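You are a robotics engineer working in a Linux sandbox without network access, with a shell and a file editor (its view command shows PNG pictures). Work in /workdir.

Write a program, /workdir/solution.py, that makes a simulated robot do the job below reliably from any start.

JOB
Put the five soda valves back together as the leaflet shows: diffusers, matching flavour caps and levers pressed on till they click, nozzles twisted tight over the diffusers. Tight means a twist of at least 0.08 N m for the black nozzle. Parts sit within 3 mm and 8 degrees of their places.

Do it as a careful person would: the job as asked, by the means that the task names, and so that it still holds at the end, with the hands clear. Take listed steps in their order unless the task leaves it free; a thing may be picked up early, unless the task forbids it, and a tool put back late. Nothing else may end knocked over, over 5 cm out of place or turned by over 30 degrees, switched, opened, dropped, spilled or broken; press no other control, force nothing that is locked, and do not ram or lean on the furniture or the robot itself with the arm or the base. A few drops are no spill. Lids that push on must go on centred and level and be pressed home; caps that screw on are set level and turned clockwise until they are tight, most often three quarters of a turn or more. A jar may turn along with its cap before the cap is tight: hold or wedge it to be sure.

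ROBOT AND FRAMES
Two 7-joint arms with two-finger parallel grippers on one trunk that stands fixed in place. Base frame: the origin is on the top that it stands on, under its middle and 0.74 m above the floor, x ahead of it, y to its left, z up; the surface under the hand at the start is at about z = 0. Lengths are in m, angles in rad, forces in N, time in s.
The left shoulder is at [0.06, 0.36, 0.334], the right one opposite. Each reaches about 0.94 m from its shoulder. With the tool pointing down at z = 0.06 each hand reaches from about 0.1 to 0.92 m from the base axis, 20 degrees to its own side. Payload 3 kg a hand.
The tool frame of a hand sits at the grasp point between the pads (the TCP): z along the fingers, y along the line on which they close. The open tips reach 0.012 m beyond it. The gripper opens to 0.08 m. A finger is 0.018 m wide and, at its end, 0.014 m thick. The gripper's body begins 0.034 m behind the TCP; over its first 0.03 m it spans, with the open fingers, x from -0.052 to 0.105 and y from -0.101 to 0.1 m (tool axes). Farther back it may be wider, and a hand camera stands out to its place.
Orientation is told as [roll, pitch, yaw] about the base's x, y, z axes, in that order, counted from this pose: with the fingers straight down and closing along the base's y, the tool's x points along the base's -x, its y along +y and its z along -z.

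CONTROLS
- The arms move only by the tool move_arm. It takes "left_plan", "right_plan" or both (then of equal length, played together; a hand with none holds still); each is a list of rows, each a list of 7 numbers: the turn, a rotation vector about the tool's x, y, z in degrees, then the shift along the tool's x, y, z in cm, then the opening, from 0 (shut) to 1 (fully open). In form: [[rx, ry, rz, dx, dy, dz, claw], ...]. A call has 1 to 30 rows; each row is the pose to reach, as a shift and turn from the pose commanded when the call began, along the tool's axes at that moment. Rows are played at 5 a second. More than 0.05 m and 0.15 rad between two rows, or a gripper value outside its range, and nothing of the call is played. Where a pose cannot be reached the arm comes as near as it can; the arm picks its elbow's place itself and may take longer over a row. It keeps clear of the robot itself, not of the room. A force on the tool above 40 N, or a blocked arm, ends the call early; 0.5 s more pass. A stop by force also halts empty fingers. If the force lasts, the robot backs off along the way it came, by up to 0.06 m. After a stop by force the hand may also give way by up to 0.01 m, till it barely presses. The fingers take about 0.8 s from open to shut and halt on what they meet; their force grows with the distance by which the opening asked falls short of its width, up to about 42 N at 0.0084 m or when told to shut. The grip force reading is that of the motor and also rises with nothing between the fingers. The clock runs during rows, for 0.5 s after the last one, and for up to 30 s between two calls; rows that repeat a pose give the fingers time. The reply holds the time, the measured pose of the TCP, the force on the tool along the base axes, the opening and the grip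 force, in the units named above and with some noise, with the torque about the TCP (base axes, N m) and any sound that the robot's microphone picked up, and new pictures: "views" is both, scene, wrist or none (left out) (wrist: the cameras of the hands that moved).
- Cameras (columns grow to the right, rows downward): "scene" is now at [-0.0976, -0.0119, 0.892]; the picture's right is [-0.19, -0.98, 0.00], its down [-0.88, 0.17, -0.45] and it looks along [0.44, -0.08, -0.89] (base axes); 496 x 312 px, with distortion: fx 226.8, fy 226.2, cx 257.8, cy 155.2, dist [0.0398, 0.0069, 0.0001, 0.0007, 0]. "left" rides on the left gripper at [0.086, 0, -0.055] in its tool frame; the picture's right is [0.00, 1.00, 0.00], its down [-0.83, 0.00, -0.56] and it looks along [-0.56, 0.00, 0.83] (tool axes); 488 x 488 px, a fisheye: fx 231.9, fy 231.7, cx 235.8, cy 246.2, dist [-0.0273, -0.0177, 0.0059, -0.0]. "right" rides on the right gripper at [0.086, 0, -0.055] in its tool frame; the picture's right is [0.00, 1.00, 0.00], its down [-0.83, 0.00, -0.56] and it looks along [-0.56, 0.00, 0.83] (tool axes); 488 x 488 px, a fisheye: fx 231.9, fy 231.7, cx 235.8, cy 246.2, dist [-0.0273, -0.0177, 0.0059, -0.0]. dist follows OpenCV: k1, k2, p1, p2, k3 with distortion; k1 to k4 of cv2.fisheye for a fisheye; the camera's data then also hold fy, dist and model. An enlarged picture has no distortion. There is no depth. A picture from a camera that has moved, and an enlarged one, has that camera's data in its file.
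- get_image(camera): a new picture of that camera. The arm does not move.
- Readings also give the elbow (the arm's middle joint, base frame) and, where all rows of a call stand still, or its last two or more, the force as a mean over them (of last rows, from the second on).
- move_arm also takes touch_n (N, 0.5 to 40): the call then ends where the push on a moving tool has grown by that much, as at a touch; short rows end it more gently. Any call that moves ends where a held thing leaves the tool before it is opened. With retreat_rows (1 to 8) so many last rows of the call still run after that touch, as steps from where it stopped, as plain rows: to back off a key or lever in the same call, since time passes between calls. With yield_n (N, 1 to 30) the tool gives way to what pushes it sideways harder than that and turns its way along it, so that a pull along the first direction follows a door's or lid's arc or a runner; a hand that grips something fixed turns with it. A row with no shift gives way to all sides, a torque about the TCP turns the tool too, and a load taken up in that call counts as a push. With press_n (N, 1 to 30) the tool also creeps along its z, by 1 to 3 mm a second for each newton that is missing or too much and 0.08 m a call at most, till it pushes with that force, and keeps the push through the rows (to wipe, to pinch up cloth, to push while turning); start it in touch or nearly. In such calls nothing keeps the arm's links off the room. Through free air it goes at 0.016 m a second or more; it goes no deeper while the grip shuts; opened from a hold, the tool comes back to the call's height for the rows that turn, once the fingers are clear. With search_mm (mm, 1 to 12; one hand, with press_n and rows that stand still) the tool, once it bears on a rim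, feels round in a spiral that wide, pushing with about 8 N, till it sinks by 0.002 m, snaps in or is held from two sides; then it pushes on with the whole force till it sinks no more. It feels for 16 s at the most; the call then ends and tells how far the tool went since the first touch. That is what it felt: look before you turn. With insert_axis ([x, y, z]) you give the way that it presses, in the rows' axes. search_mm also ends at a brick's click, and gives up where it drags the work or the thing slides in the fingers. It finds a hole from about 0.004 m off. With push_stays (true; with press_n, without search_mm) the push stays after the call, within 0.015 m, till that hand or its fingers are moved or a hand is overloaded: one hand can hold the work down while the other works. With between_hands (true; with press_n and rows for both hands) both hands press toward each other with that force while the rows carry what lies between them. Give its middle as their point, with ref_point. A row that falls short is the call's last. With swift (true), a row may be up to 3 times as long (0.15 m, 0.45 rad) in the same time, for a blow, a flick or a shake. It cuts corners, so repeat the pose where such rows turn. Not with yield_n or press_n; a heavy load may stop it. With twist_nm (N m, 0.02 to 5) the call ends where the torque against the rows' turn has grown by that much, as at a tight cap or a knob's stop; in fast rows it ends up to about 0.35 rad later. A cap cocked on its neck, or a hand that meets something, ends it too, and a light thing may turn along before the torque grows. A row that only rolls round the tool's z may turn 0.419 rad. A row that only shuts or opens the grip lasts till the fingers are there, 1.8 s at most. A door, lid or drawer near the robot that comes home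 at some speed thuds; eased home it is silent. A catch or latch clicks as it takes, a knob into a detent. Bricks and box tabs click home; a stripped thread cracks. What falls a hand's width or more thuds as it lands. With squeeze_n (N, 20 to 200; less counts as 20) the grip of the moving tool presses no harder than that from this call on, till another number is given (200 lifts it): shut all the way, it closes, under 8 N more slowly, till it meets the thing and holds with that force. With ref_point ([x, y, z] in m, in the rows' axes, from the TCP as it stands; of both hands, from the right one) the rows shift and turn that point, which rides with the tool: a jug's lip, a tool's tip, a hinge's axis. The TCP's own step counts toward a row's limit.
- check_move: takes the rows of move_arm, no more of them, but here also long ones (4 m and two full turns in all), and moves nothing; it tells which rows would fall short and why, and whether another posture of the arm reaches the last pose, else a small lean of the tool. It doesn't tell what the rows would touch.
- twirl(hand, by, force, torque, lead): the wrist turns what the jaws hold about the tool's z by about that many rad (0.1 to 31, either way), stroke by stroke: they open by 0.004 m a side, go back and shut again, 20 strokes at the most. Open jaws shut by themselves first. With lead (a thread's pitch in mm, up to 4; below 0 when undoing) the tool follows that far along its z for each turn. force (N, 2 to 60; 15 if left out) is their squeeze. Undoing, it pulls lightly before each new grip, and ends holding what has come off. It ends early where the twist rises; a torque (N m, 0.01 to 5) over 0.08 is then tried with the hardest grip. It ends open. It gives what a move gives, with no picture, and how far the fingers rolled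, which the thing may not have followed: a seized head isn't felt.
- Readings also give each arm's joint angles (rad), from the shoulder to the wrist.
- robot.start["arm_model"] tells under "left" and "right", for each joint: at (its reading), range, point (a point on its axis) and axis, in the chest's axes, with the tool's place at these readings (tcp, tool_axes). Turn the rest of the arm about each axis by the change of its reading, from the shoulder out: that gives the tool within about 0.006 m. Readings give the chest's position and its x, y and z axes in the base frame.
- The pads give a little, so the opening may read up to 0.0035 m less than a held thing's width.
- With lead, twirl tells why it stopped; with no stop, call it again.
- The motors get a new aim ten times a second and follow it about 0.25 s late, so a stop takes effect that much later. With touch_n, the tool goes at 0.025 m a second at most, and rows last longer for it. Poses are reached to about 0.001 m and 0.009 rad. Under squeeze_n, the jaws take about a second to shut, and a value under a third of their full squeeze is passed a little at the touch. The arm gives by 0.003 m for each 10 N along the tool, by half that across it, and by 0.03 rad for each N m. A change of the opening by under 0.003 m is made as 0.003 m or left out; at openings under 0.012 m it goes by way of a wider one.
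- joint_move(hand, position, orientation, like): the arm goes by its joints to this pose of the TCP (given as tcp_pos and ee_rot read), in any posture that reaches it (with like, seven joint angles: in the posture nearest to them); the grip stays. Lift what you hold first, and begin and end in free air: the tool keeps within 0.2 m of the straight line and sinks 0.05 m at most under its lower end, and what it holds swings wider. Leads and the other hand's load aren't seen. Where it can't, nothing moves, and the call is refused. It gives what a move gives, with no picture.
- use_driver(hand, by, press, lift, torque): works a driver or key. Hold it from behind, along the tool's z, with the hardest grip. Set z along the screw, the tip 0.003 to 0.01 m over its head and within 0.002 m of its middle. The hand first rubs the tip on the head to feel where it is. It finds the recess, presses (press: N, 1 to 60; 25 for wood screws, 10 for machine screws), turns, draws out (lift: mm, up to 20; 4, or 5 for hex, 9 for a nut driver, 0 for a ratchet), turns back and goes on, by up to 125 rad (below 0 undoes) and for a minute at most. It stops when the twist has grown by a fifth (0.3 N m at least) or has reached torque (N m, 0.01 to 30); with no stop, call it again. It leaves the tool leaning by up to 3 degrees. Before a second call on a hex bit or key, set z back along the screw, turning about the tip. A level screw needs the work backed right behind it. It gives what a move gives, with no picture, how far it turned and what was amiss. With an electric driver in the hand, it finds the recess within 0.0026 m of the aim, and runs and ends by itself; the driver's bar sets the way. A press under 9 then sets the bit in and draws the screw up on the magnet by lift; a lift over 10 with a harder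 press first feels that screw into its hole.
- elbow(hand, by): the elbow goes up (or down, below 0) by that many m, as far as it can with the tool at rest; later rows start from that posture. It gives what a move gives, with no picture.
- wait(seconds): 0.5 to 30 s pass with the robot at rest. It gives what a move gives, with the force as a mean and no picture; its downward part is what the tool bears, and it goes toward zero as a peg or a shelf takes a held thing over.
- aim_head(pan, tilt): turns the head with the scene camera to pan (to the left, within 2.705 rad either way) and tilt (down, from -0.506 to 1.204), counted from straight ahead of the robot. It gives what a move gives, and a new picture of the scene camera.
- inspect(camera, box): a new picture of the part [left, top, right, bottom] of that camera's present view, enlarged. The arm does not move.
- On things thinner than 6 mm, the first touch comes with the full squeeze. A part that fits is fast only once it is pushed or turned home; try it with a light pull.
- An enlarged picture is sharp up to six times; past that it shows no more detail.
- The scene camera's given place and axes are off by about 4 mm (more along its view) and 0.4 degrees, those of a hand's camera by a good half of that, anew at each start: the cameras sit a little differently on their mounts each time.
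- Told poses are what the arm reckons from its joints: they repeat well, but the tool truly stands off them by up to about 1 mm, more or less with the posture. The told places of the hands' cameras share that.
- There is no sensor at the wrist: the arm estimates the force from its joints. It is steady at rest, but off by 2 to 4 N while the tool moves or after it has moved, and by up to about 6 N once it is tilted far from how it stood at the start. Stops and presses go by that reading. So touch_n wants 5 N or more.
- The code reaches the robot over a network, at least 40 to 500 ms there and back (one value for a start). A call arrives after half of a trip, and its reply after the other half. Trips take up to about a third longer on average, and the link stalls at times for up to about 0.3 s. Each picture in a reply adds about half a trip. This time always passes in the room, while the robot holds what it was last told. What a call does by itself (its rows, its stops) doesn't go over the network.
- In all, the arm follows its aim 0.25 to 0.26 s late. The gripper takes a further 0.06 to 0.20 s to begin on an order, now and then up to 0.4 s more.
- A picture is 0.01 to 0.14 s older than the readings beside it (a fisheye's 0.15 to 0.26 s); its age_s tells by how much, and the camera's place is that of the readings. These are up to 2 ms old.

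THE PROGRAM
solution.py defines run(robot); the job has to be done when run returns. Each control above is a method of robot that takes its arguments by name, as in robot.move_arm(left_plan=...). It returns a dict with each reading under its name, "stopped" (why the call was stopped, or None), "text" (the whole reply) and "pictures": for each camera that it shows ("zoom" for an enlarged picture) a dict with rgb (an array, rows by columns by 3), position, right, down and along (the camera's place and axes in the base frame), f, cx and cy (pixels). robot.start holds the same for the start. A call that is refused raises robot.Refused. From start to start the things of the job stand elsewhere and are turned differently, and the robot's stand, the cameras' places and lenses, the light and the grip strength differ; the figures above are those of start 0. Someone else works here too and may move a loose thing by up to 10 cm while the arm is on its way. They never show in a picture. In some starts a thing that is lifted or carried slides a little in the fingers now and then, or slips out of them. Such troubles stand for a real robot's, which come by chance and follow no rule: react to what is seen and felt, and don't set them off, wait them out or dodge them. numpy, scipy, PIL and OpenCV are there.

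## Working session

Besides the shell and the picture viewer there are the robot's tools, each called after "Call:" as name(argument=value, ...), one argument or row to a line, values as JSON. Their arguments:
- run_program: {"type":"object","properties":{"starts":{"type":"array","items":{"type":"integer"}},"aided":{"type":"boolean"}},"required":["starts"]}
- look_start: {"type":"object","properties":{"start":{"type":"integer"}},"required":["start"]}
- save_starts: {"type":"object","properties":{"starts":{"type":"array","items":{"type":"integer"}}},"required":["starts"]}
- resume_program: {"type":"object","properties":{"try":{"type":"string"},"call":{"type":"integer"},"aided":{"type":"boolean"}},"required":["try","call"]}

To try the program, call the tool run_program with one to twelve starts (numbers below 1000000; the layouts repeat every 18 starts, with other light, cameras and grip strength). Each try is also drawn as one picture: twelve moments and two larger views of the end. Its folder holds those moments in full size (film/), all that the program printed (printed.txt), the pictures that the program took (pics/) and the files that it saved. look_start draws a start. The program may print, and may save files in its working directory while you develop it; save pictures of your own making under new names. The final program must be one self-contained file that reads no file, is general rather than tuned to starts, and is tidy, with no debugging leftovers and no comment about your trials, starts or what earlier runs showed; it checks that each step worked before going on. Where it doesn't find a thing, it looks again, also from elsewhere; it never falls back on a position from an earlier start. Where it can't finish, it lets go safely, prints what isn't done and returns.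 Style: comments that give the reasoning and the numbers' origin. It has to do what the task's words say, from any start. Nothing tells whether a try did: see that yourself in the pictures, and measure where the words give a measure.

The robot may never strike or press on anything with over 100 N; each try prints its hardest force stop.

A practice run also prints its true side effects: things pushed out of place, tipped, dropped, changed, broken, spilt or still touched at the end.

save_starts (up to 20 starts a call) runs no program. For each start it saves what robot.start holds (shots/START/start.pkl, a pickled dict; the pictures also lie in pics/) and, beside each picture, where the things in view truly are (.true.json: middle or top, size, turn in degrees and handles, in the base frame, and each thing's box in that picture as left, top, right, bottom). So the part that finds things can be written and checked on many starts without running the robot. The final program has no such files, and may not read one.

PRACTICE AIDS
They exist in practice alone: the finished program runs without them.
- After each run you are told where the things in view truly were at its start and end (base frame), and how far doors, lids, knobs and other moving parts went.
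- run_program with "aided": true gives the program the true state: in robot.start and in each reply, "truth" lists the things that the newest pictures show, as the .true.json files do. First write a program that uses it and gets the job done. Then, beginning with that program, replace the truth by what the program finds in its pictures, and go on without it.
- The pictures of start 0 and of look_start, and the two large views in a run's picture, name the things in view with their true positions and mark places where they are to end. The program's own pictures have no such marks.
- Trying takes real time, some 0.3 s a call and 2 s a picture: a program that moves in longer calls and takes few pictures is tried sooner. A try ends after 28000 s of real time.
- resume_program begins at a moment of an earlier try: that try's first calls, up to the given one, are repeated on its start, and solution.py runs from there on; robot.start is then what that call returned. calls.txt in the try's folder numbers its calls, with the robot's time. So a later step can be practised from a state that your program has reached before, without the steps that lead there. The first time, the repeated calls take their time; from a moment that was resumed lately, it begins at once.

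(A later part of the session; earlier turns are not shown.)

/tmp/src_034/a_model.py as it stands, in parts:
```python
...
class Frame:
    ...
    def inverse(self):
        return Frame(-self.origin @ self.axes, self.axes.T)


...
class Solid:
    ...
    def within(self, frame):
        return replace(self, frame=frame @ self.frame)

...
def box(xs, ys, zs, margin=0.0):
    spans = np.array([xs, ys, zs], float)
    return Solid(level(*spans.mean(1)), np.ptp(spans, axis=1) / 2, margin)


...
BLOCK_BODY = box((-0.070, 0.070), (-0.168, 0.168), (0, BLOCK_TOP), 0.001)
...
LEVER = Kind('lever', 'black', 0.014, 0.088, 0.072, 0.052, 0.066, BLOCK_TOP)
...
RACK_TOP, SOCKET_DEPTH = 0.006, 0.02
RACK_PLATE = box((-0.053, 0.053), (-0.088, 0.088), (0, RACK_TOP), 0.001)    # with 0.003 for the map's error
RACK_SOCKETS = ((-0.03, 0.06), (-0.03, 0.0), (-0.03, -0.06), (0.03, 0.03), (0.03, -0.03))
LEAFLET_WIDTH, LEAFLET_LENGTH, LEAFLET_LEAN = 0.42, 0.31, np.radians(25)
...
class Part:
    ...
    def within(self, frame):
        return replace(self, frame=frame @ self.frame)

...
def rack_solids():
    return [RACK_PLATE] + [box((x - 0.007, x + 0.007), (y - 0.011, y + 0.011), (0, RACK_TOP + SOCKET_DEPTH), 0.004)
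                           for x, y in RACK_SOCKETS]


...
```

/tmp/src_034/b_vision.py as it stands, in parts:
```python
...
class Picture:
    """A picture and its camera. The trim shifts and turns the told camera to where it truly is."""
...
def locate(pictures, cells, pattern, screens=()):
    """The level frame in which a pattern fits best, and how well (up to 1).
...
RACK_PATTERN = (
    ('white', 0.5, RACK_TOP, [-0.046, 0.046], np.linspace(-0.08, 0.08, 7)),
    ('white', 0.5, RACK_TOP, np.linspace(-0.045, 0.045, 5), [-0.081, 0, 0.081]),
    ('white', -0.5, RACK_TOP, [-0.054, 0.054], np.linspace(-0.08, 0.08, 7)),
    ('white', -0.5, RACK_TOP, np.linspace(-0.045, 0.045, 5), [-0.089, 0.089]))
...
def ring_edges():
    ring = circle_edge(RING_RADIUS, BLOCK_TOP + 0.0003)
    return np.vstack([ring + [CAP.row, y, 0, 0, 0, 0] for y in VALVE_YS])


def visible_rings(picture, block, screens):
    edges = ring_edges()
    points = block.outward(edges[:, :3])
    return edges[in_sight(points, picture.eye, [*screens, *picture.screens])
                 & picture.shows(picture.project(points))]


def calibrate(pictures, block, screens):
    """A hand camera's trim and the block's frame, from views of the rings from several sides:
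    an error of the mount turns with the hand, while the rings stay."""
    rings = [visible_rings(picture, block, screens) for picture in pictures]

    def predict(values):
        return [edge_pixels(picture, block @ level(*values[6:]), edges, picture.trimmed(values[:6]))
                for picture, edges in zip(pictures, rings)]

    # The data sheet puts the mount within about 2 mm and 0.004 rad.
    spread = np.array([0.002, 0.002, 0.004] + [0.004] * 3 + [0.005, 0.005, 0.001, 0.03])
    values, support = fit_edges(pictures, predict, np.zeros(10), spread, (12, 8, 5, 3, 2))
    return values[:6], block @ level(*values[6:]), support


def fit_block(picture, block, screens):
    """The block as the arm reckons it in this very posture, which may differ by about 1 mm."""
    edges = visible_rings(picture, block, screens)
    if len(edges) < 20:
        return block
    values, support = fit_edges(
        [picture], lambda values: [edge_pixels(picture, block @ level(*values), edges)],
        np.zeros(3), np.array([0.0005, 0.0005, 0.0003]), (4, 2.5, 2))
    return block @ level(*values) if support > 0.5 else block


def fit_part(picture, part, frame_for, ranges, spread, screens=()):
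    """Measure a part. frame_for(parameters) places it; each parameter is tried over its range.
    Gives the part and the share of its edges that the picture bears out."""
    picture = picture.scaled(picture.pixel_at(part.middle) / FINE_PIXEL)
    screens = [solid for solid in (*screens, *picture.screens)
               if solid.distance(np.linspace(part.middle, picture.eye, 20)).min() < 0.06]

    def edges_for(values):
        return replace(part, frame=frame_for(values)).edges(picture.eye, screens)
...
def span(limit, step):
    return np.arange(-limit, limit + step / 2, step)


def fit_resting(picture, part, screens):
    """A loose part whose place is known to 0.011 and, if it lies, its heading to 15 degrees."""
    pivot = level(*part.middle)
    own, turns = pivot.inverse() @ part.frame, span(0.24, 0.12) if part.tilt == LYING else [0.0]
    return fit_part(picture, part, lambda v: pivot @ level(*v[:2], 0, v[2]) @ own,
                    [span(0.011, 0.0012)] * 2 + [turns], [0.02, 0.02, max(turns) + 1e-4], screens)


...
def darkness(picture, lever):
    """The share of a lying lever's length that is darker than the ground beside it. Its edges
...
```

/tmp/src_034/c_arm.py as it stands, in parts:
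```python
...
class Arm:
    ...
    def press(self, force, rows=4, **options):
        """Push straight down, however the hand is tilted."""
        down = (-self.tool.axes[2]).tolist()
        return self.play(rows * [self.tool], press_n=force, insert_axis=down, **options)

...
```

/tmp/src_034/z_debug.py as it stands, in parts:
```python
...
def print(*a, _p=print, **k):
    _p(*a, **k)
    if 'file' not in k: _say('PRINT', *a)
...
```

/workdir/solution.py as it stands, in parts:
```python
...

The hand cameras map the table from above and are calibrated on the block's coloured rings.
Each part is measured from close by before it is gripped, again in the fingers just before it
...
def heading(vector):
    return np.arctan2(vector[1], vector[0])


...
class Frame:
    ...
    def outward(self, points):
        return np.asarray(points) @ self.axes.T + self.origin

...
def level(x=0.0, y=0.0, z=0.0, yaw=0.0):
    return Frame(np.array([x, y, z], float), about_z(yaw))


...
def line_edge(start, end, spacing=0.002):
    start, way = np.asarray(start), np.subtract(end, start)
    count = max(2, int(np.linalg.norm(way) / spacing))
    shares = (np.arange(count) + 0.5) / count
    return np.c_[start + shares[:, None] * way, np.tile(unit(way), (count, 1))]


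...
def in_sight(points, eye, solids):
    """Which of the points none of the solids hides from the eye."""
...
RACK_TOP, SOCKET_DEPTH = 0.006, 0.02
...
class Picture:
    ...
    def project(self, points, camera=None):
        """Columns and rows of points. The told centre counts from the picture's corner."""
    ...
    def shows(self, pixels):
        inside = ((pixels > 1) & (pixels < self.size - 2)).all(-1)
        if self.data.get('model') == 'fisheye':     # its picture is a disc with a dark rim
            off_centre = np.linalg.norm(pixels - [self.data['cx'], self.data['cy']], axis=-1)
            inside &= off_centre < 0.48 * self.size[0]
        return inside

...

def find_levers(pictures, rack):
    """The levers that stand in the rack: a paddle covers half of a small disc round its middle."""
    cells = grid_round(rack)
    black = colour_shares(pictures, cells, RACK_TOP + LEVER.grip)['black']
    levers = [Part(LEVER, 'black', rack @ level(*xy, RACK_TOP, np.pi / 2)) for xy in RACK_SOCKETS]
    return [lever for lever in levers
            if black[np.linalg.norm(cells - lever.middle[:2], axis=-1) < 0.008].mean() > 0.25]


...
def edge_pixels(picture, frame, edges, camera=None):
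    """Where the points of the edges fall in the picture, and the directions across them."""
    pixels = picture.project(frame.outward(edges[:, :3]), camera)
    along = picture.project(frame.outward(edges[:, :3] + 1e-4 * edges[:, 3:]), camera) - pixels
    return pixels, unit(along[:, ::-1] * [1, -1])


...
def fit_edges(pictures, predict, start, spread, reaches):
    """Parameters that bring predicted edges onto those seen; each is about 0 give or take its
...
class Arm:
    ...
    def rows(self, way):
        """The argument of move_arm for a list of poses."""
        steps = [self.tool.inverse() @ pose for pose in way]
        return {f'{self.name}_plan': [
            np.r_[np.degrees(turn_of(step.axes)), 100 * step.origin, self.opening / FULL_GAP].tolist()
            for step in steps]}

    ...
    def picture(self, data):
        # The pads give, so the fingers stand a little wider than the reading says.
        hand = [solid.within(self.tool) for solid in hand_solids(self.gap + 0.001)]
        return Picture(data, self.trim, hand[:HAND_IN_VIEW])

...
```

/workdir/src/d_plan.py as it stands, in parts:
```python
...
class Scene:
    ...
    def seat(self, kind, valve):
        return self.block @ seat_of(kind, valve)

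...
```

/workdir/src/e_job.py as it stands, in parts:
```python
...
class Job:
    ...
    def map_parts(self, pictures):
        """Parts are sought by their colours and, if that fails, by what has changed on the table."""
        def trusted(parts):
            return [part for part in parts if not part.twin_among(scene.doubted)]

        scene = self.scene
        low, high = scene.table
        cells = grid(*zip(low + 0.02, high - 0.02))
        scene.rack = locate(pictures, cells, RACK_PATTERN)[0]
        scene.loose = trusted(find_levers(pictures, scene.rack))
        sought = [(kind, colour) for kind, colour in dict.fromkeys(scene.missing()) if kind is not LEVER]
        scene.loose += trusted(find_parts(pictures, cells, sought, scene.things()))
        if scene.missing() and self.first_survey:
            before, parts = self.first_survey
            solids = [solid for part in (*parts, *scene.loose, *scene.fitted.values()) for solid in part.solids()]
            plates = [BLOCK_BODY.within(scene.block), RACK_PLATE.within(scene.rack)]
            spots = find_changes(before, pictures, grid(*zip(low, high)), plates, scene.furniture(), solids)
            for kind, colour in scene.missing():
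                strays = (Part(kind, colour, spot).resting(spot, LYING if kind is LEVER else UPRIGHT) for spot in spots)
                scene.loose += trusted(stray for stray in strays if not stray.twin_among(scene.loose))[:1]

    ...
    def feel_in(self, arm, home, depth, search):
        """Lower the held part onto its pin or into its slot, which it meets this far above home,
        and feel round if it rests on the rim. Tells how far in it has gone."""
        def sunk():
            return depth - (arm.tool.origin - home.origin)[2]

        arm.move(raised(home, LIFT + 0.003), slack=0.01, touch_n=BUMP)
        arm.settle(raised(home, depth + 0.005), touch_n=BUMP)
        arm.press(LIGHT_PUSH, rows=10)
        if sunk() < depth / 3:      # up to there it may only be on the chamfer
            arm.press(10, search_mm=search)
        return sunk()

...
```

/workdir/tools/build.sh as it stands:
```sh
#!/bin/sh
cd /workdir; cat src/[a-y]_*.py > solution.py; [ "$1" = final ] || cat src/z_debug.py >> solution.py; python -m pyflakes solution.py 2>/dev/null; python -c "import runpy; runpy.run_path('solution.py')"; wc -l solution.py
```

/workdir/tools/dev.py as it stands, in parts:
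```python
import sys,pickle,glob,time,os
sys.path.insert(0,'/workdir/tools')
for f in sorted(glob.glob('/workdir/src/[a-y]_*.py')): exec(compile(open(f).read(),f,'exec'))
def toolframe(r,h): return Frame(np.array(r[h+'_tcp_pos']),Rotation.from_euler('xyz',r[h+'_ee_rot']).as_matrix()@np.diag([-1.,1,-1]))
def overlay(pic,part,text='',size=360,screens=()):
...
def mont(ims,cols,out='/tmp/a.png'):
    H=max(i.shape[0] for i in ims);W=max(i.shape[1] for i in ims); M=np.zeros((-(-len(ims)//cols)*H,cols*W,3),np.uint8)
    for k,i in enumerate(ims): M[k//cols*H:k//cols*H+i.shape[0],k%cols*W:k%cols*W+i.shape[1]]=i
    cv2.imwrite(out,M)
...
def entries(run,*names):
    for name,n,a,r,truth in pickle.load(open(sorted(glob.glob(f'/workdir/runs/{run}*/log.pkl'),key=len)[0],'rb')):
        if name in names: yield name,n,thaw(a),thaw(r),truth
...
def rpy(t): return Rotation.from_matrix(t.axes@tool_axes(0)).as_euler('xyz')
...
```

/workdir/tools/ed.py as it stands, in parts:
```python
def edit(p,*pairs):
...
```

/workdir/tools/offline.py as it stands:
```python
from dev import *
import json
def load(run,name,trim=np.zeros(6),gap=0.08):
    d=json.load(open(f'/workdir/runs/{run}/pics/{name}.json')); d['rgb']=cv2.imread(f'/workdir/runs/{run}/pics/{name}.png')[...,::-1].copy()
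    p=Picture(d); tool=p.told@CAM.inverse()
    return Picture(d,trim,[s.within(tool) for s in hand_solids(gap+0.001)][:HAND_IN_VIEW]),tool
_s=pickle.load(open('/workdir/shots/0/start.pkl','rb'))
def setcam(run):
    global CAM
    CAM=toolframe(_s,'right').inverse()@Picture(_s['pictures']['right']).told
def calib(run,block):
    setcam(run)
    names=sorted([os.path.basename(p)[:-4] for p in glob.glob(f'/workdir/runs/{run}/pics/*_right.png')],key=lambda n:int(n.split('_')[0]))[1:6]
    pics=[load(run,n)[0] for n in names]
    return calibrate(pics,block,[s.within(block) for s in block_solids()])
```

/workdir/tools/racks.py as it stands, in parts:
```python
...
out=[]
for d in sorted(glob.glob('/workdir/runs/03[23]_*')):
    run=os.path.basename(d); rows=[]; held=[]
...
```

```bash
cd /workdir; md5sum solution.py /tmp/final_034.py; diff -rq src /tmp/src_034; cat > /tmp/t.py <<'E'
import sys; sys.path.insert(0,'/workdir/tools')
from dev import *
def visible(picture,frame,edges,screens):
    points=frame.outward(edges[:,:3])
    return edges[in_sight(points,picture.eye,[*screens,*picture.screens])&picture.shows(picture.project(points))]
def fit_rack(pictures,rack,screens=()):
    cs=[(x*.05,y*.085,RACK_TOP) for x,y in ((1,1),(1,-1),(-1,-1),(-1,1),(1,1))]
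    edges=np.vstack([line_edge(a,b,0.004) for a,b in itertools.pairwise(cs)])
    views=[(p,e) for p in pictures if len(e:=visible(p,rack,edges,screens))>20]
    place=lambda v: rack@level(*v[:2],0,v[2])
    values,support=fit_edges([p for p,_ in views],lambda v:[edge_pixels(p,place(v),e) for p,e in views],np.zeros(3),np.array([.01,.01,.05]),(8,5,3,2))
    return place(values),support,[len(e) for _,e in views]
for d in sorted(glob.glob('/workdir/runs/03[23]_*')):
    run=os.path.basename(d); blk=None; rows=[]
    for name,n,a,r,truth in entries(run,'find_levers','calibrate'):
        if name=='calibrate': blk=np.round(r[1].origin[:2]*200)/200; continue
        if blk is None: continue
        true=blk+[.09,-.335]
        f,s,k=fit_rack(a[0],a[1])
        rows.append('%.1f,%.1f,%.1f > %.1f,%.1f,%.1f s%.2f %s'%(*1000*(a[1].origin[:2]-true),np.degrees(heading(a[1].axes[:,0])),*1000*(f.origin[:2]-true),np.degrees(heading(f.axes[:,0])),s,k))
    print(run[9:],' | '.join(rows[:1]+rows[1:][-1:]))
E
python3 /tmp/t.py
```

```text
c01e44b8b1487e50a78ace6bc34c5c0c  solution.py
c01e44b8b1487e50a78ace6bc34c5c0c  /tmp/final_034.py
72 1.0,3.0,-1.5 > 0.3,2.1,-0.1 s0.76 [64, 134] | 1.0,3.0,-1.5 > -0.1,2.0,-0.3 s0.77 [62, 134]
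73 -1.0,1.0,1.5 > -0.2,0.0,1.3 s0.61 [58, 134] | -1.0,1.0,1.5 > 0.4,0.2,0.3 s0.67 [58, 134]
74 -1.0,1.0,1.5 > -0.3,1.5,0.1 s0.75 [134, 134, 134] | -1.0,1.0,1.5 > -0.4,1.1,0.0 s0.74 [134, 134, 134, 52, 134, 134, 134]
75 3.0,1.0,-1.5 > 2.4,0.4,0.3 s0.81 [125, 134, 63] | 3.0,1.0,-1.5 > 2.5,0.4,0.1 s0.78 [125, 134, 62]
79 -1.0,1.0,-1.5 > 0.1,0.3,-0.2 s0.81 [126, 134, 66] | 1.0,1.0,-1.5 > 0.3,0.6,-0.0 s0.82 [122, 134, 65]
84 1.0,1.0,-1.5 > 1.2,0.8,0.2 s0.90 [60, 134] | 1.0,1.0,-1.5 > 0.5,0.6,0.1 s0.87 [60, 134, 134, 134, 32]
86 1.0,-1.0,-1.5 > 1.7,-0.6,0.2 s0.93 [134] | -1.0,1.0,-1.5 > 1.7,-0.6,0.2 s0.93 [134]
87 1.0,1.0,-1.5 > 0.5,0.7,-0.3 s0.81 [110, 134, 64] | 1.0,1.0,-1.5 > 0.3,0.6,0.3 s0.78 [107, 134, 64]
88 1.0,1.0,-1.5 > 1.0,-0.7,-0.2 s0.73 [134, 134, 66]
156 -1.0,-1.0,0.0 > -0.3,-1.3,0.5 s0.75 [60, 134]
76 1.0,5.0,-1.5 > 2.0,3.4,-0.3 s0.88 [66, 134] | 1.0,3.0,-1.5 > 1.3,2.3,-0.1 s0.78 [66, 134, 134, 134, 70]
77 -1.0,-1.0,0.0 > -0.5,-1.4,0.2 s0.86 [61, 134] | -1.0,1.0,0.0 > -0.3,-0.5,0.1 s0.82 [63, 134, 134, 134, 31]
78 1.0,-1.0,-1.5 > 0.5,-0.4,-0.2 s0.89 [111, 134, 64] | 1.0,-1.0,-1.5 > 1.3,-0.5,0.0 s0.88 [112, 134, 63]
80 267.0,197.0,1.5 > 269.4,197.7,2.8 s0.47 [134, 134, 79] | -1.0,1.0,-1.5 > -0.6,0.7,0.1 s0.85 [128, 134, 65, 134, 134, 80]
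81 -1.0,1.0,0.0 > -0.2,1.8,0.2 s0.82 [133, 134, 65] | -1.0,1.0,0.0 > -0.2,1.5,-0.0 s0.82 [129, 134, 65]
82 -1.0,1.0,-1.5 > 0.3,0.6,0.1 s0.83 [134, 134, 134] | -1.0,1.0,-1.5 > 0.0,1.1,0.1 s0.84 [134, 134, 134]
83 -1.0,1.0,-1.5 > -1.4,0.7,-0.2 s0.72 [134, 134, 134]
85 1.0,-1.0,-1.5 > 0.8,-1.0,-0.3 s0.82 [134, 134, 134] | 1.0,-1.0,-1.5 > 1.0,-1.2,-0.1 s0.86 [134, 134, 134]
89 -1.0,1.0,1.5 > -0.4,-0.5,0.1 s0.87 [134, 134, 90]
```

```bash
cd /workdir; cat > /tmp/t.py <<'E'
import sys; sys.path.insert(0,'/workdir/tools')
from offline import *
import offline
run='035_start210'
trim,block,sup=calib(run,level(.365,-.13)); print(trim,block.origin,sup)
pr=pickle.load(open('/workdir/runs/037_start210/probe.pkl','rb')); T=toolframe(pr['start'],'right')
offline.CAM=T.inverse()@Picture(pr['right'][0]).told
p,tool=load(run,'761_zoom',trim,0.03); scr=[x.within(level(.455,-.459)) for x in rack_solids()]
lev=Part(LEVER,'black',level(*tool.origin[:2],RACK_TOP,heading(tool.axes[:,0])+np.pi)); print(tool.origin,rpy(tool))
seen,s=fit_resting(p,lev,scr); print(seen.frame.origin,s,darkness(p,seen))
ims=[overlay(p,seen,size=600,screens=scr)]
tr=Part(LEVER,'black',level(.425,-.405,RACK_TOP,np.pi/2))
seen,s=fit_part(p,tr,lambda v:level(*v)@tr.frame,[span(.0012,.0012)]*2,[.02,.02],scr); print(seen.frame.origin,s,darkness(p,seen))
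ims.append(overlay(p,seen,size=600,screens=scr))
mont(ims,2)
pickle.dump((p.data,trim,tool.origin,tool.axes),open('/tmp/p761.pkl','wb'))
E
python3 /tmp/t.py; sed -n 433,457p src/b_vision.py
```

```text
[ 0.0017 -0.0013 -0.0066 -0.0019  0.0049 -0.0025] [ 0.3645 -0.1298 -0.0001] 0.8739435384832062
[ 0.4275 -0.3992  0.143 ] [ 0.0002 -0.0019  1.544 ]
[ 0.4246 -0.4048  0.006 ] 0.6924695604097291 0.0
[ 0.4242 -0.4047  0.006 ] 0.8851303558278252 0.0
def likeness(picture, part):
    """Tells ways of resting apart. Most of a wrong outline runs through plain table or plain
    part; where two outlines are alike, the bore in the foot decides."""
    picture = picture.scaled(picture.pixel_at(part.middle) / FINE_PIXEL)
    tones = cv2.GaussianBlur(picture.tones, (0, 0), 1.5)
    steepness = np.sqrt(np.square(np.gradient(tones, axis=(0, 1))).sum((0, 3)))
    pixels, _ = edge_pixels(picture, part.frame, part.edges(picture.eye))
    hull = cv2.convexHull(pixels.round().astype(np.int32))
    outline = cv2.polylines(np.zeros(steepness.shape, np.uint8), [hull], True, 1)
    score = np.log(cv2.mean(steepness, outline)[0] + 1e-6)
    if part.frame.inward(picture.eye)[2] < -0.02:
        bore = edge_pixels(picture, part.frame, circle_edge(part.kind.bore, 0))
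        score += 0.5 * (nearest_edges(picture, *bore, 3)[1].mean() - 0.3)
    return score


def darkness(picture, lever):
    """The share of a lying lever's length that is darker than the ground beside it. Its edges
    alone are a poor judge, for it seldom lies quite flat."""
    spine = lever.frame.outward(np.outer(np.arange(0.004, LEVER.height - 0.002, 0.004), UP))
    aside = (LEVER.radius + 0.006) * np.cross(lever.axis, UP)
    left, middle, right = sample(picture.rgb, picture.project([spine - aside, spine, spine + aside])).sum(-1)
    return np.mean(middle < 0.85 * np.minimum(left, right))
```

View /tmp/a.png

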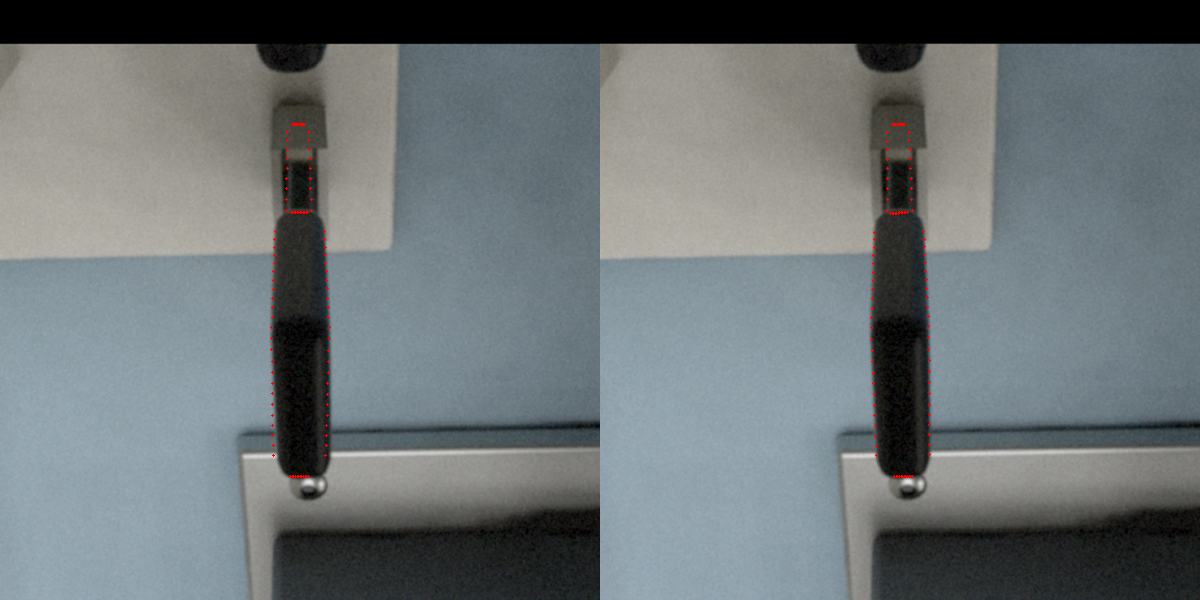

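```bash
cd /workdir; for d in runs/03[45]_*; do echo -n "${d##*start}:$(grep -c twirl $d/calls.txt) "; done; echo
cd tools && python3 - <<'E'
from ed import edit
edit('b_vision.py',
'''def visible_rings(picture, block, screens):
    edges = ring_edges()
    points = block.outward(edges[:, :3])
''','''def visible(picture, frame, edges, screens):
    points = frame.outward(edges[:, :3])
''',
'''    rings = [visible_rings(picture, block, screens) for picture in pictures]''',
'''    rings = [visible(picture, block, ring_edges(), screens) for picture in pictures]''',
'''    edges = visible_rings(picture, block, screens)
''','''    edges = visible(picture, block, ring_edges(), screens)
''',
'''def fit_part(picture, part, frame_for''',
'''def fit_rack(pictures, rack, screens):
    """The rack by its plate's outline. Levers are mostly seen edge-on, where one degree of its
    heading already shows."""
    corners = np.multiply([[1, 1, 1], [1, -1, 1], [-1, -1, 1], [-1, 1, 1], [1, 1, 1]], RACK_CORNER)
    outline = np.vstack([line_edge(start, end, 0.004) for start, end in itertools.pairwise(corners)])
    views = {picture: edges for picture in pictures if len(edges := visible(picture, rack, outline, screens)) >= 20}
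    if not views:
        return rack
    values, support = fit_edges(
        list(views), lambda values: [edge_pixels(picture, rack @ level(*values[:2], 0, values[2]), edges)
                                     for picture, edges in views.items()],
        np.zeros(3), np.array([0.01, 0.01, 0.05]), (8, 5, 3, 2))
    return rack @ level(*values[:2], 0, values[2]) if support > 0.5 else rack


def fit_part(picture, part, frame_for''')
edit('a_model.py',
'''RACK_PLATE = box((-0.053, 0.053), (-0.088, 0.088), (0, RACK_TOP), 0.001)    # with 0.003 for the map's error
''','''RACK_CORNER = (0.05, 0.085, RACK_TOP)
RACK_PLATE = box((-0.053, 0.053), (-0.088, 0.088), (0, RACK_TOP), 0.001)    # with 0.003 for the map's error
''')
edit('e_job.py',
'''        scene.rack = locate(pictures, cells, RACK_PATTERN)[0]
''','''        scene.rack = fit_rack(pictures, locate(pictures, cells, RACK_PATTERN)[0], [BLOCK_BODY.within(scene.block)])
''',
'''        if sunk() < depth / 3:      # up to there it may only be on the chamfer
            arm.press(10, search_mm=search)
''','''        # A search pushes with 8 N. A plain push of more than that comes first, or the search
        # might take a part that only rubs right in, and then stir it round in its seat.
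        for options in ({'rows': 8}, {'search_mm': search}):
            if sunk() < depth / 3:      # up to there it may only be on the chamfer
                arm.press(10, **options)
''')
E
cd /workdir; grep -n "visible\b" src/*.py | head -20; grep -n "visible_rings" src/*.py tools/*.py | head -3
cat > /tmp/t.py <<'E'
import sys; sys.path.insert(0,'/workdir/tools')
from dev import *
from multiprocessing import Pool
def one(d):
    run=os.path.basename(d); rows=[]; rack=None
    for name,n,a,r,truth in entries(run,'find_levers','calibrate','fit_resting'):
        if name=='calibrate': blk=r[1]; rack=0; continue
        if rack is None: continue
        if name=='find_levers': old=a[1]; rack=fit_rack(a[0],a[1],[BLOCK_BODY.within(blk)]); continue
        if not a[1].in_rack: continue
        part=a[1].within(rack@old.inverse())
        scr=[s.within(rack) for s in rack_solids()]+[s for s in a[2] if s.frame.origin[2]>0.02]
        seen,s=fit_resting(a[0],part,scr)
        rows.append('%.2f>%.2f d%.1f'%(r[1],s,1000*np.linalg.norm(seen.middle-r[0].middle)))
    return run[9:]+' '+' | '.join(rows)
with Pool(4) as p: print('\n'.join(p.map(one,sorted(glob.glob('/workdir/runs/03[23]_*')))))
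E
python3 /tmp/t.py
```

```text
200:5 201:5 202:5 203:5 204:5 205:5 206:5 207:5 208:5 209:6 210:5 211:5 212:5 213:5 214:5 215:5 216:5 217:5 228:6 238:5 
src/b_vision.py:216:        if score < 0.3:     # of the 1 that a wholly visible thing would get
src/b_vision.py:356:def visible(picture, frame, edges, screens):
src/b_vision.py:365:    rings = [visible(picture, block, ring_edges(), screens) for picture in pictures]
src/b_vision.py:379:    edges = visible(picture, block, ring_edges(), screens)
src/b_vision.py:393:    views = {picture: edges for picture in pictures if len(edges := visible(picture, rack, outline, screens)) >= 20}
72 0.67>0.65 d0.2 | 0.77>0.96 d0.3 | 0.84>0.94 d0.2 | 0.84>0.96 d0.2 | 0.85>0.95 d0.2
73 0.88>0.97 d0.2 | 0.83>0.75 d0.7 | 0.83>0.89 d0.2 | 0.81>0.90 d0.1 | 0.85>0.96 d0.2
74 0.77>0.84 d0.9 | 0.75>0.95 d0.2 | 0.76>0.84 d0.3 | 0.82>0.85 d0.2 | 0.85>0.90 d0.2
75 0.79>0.94 d0.3 | 0.78>0.94 d0.3 | 0.78>0.89 d0.3 | 0.82>0.93 d0.2 | 0.69>0.92 d0.3
79 0.85>0.88 d0.1 | 0.71>0.96 d0.8 | 0.77>0.89 d0.3 | 0.79>0.86 d0.1 | 0.78>0.77 d0.1
84 
86 0.88>0.94 d0.2 | 0.88>0.99 d0.2 | 0.88>0.93 d0.2 | 0.85>0.90 d0.2 | 0.87>0.88 d0.1
87 0.88>0.84 d0.3 | 0.84>0.88 d0.3 | 0.83>0.96 d0.1 | 0.80>0.95 d0.1 | 0.82>0.90 d0.2
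88 0.71>0.95 d0.3 | 0.83>0.96 d0.9 | 0.77>0.90 d0.2 | 0.82>0.82 d0.2 | 0.77>0.93 d0.2
156 0.85>0.83 d0.7 | 0.90>0.87 d0.1 | 0.92>0.83 d0.5 | 0.88>0.86 d0.8 | 0.83>0.80 d0.0
76 0.63>0.90 d0.8 | 0.77>0.94 d3.8 | 0.81>0.95 d0.1 | 0.65>0.83 d0.6 | 0.64>0.81 d0.4 | 0.70>0.92 d0.9 | 0.79>0.84 d0.3
77 0.87>0.90 d0.9 | 0.89>0.90 d0.1 | 0.89>0.90 d0.0 | 0.89>0.87 d0.0 | 0.90>0.96 d0.1
78 0.68>0.91 d0.9 | 0.86>0.94 d0.2 | 0.83>0.92 d0.2 | 0.85>0.94 d0.2 | 0.82>0.90 d0.3
80 0.73>0.83 d0.2 | 0.83>0.92 d0.2 | 0.68>0.94 d0.7 | 0.79>0.95 d0.1 | 0.78>0.94 d0.1
81 0.95>0.95 d0.0 | 0.94>0.95 d0.0 | 0.98>0.98 d0.0 | 0.97>0.97 d0.0 | 0.96>0.92 d0.0
82 0.78>0.73 d0.5 | 0.77>0.92 d0.2 | 0.81>0.95 d0.2 | 0.82>0.92 d0.9 | 0.80>0.89 d0.1
83 0.76>0.97 d0.3 | 0.89>0.88 d0.3 | 0.84>0.95 d0.2 | 0.84>0.91 d0.2 | 0.84>0.96 d0.2
85 0.77>0.82 d0.3 | 0.83>0.84 d0.7 | 0.75>0.88 d0.9 | 0.76>0.88 d0.8 | 0.78>0.92 d0.3
89 0.90>0.94 d0.2 | 0.86>0.90 d0.3 | 0.74>0.88 d0.5 | 0.85>0.79 d0.2 | 0.86>0.82 d0.3
```

```bash
cd /workdir; cat > /tmp/t.py <<'E'
import sys; sys.path.insert(0,'/workdir/tools')
from dev import *
rack=None; ims=[]
for name,n,a,r,truth in entries('033_start76','find_levers','calibrate','fit_resting'):
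    if name=='calibrate': blk=r[1]; rack=0; continue
    if rack is None: continue
    if name=='find_levers': old=a[1]; rack=fit_rack(a[0],a[1],[BLOCK_BODY.within(blk)]); continue
    if not a[1].in_rack: continue
    part=a[1].within(rack@old.inverse())
    scr=[s.within(rack) for s in rack_solids()]+[s for s in a[2] if s.frame.origin[2]>0.02]
    seen,s=fit_resting(a[0],part,scr)
    print(n,a[1].frame.origin,r[0].frame.origin,'%.2f'%r[1],part.frame.origin,seen.frame.origin,'%.2f'%s)
    if np.linalg.norm(seen.middle-r[0].middle)>.002: ims+=[overlay(a[0],r[0],size=500,screens=a[2]),overlay(a[0],seen,size=500,screens=scr)]
mont(ims,2)
E
python3 /tmp/t.py
```

```text
984 [ 0.4276 -0.3992  0.006 ] [ 0.4251 -0.406   0.006 ] 0.63 [ 0.4272 -0.4015  0.006 ] [ 0.4249 -0.4052  0.006 ] 0.90
989 [ 0.4244 -0.5192  0.006 ] [ 0.4251 -0.5291  0.006 ] 0.77 [ 0.4267 -0.5215  0.006 ] [ 0.4252 -0.5253  0.006 ] 0.94
997 [ 0.4251 -0.5291  0.006 ] [ 0.4248 -0.5245  0.006 ] 0.81 [ 0.4275 -0.5314  0.006 ] [ 0.425  -0.5245  0.006 ] 0.95
1027 [ 0.4852 -0.4908  0.006 ] [ 0.4851 -0.4955  0.006 ] 0.65 [ 0.4868 -0.4918  0.006 ] [ 0.4849 -0.496   0.006 ] 0.83
1056 [ 0.4251 -0.406   0.006 ] [ 0.4249 -0.4053  0.006 ] 0.64 [ 0.4249 -0.4083  0.006 ] [ 0.4247 -0.4057  0.006 ] 0.81
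1084 [ 0.426  -0.4592  0.006 ] [ 0.4251 -0.4661  0.006 ] 0.70 [ 0.4269 -0.4615  0.006 ] [ 0.4249 -0.4652  0.006 ] 0.92
1111 [ 0.4868 -0.4308  0.006 ] [ 0.4853 -0.4356  0.006 ] 0.79 [ 0.4871 -0.4318  0.006 ] [ 0.4851 -0.4358  0.006 ] 0.84
```

View /tmp/a.png

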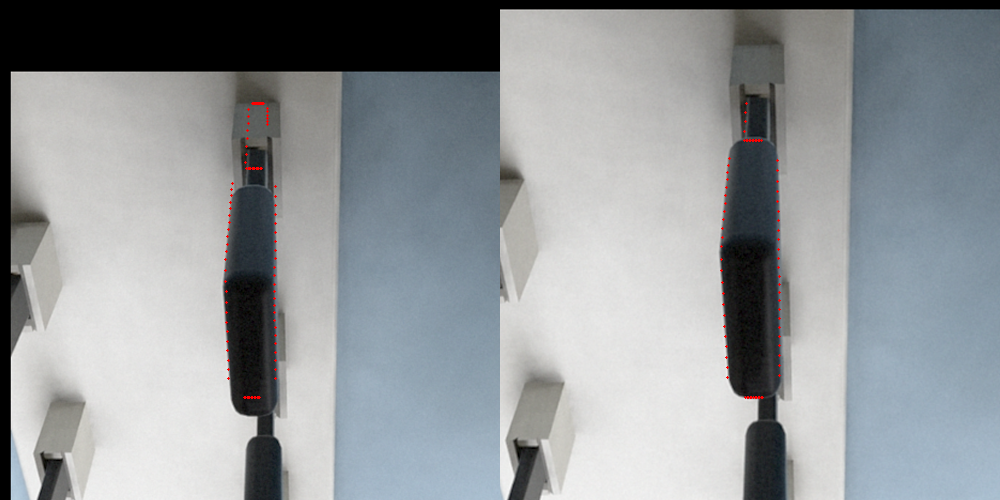

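```bash
cd /workdir; tools/build.sh; python3 -m py_compile solution.py && echo ok
```

```text
2144 solution.py
ok
```

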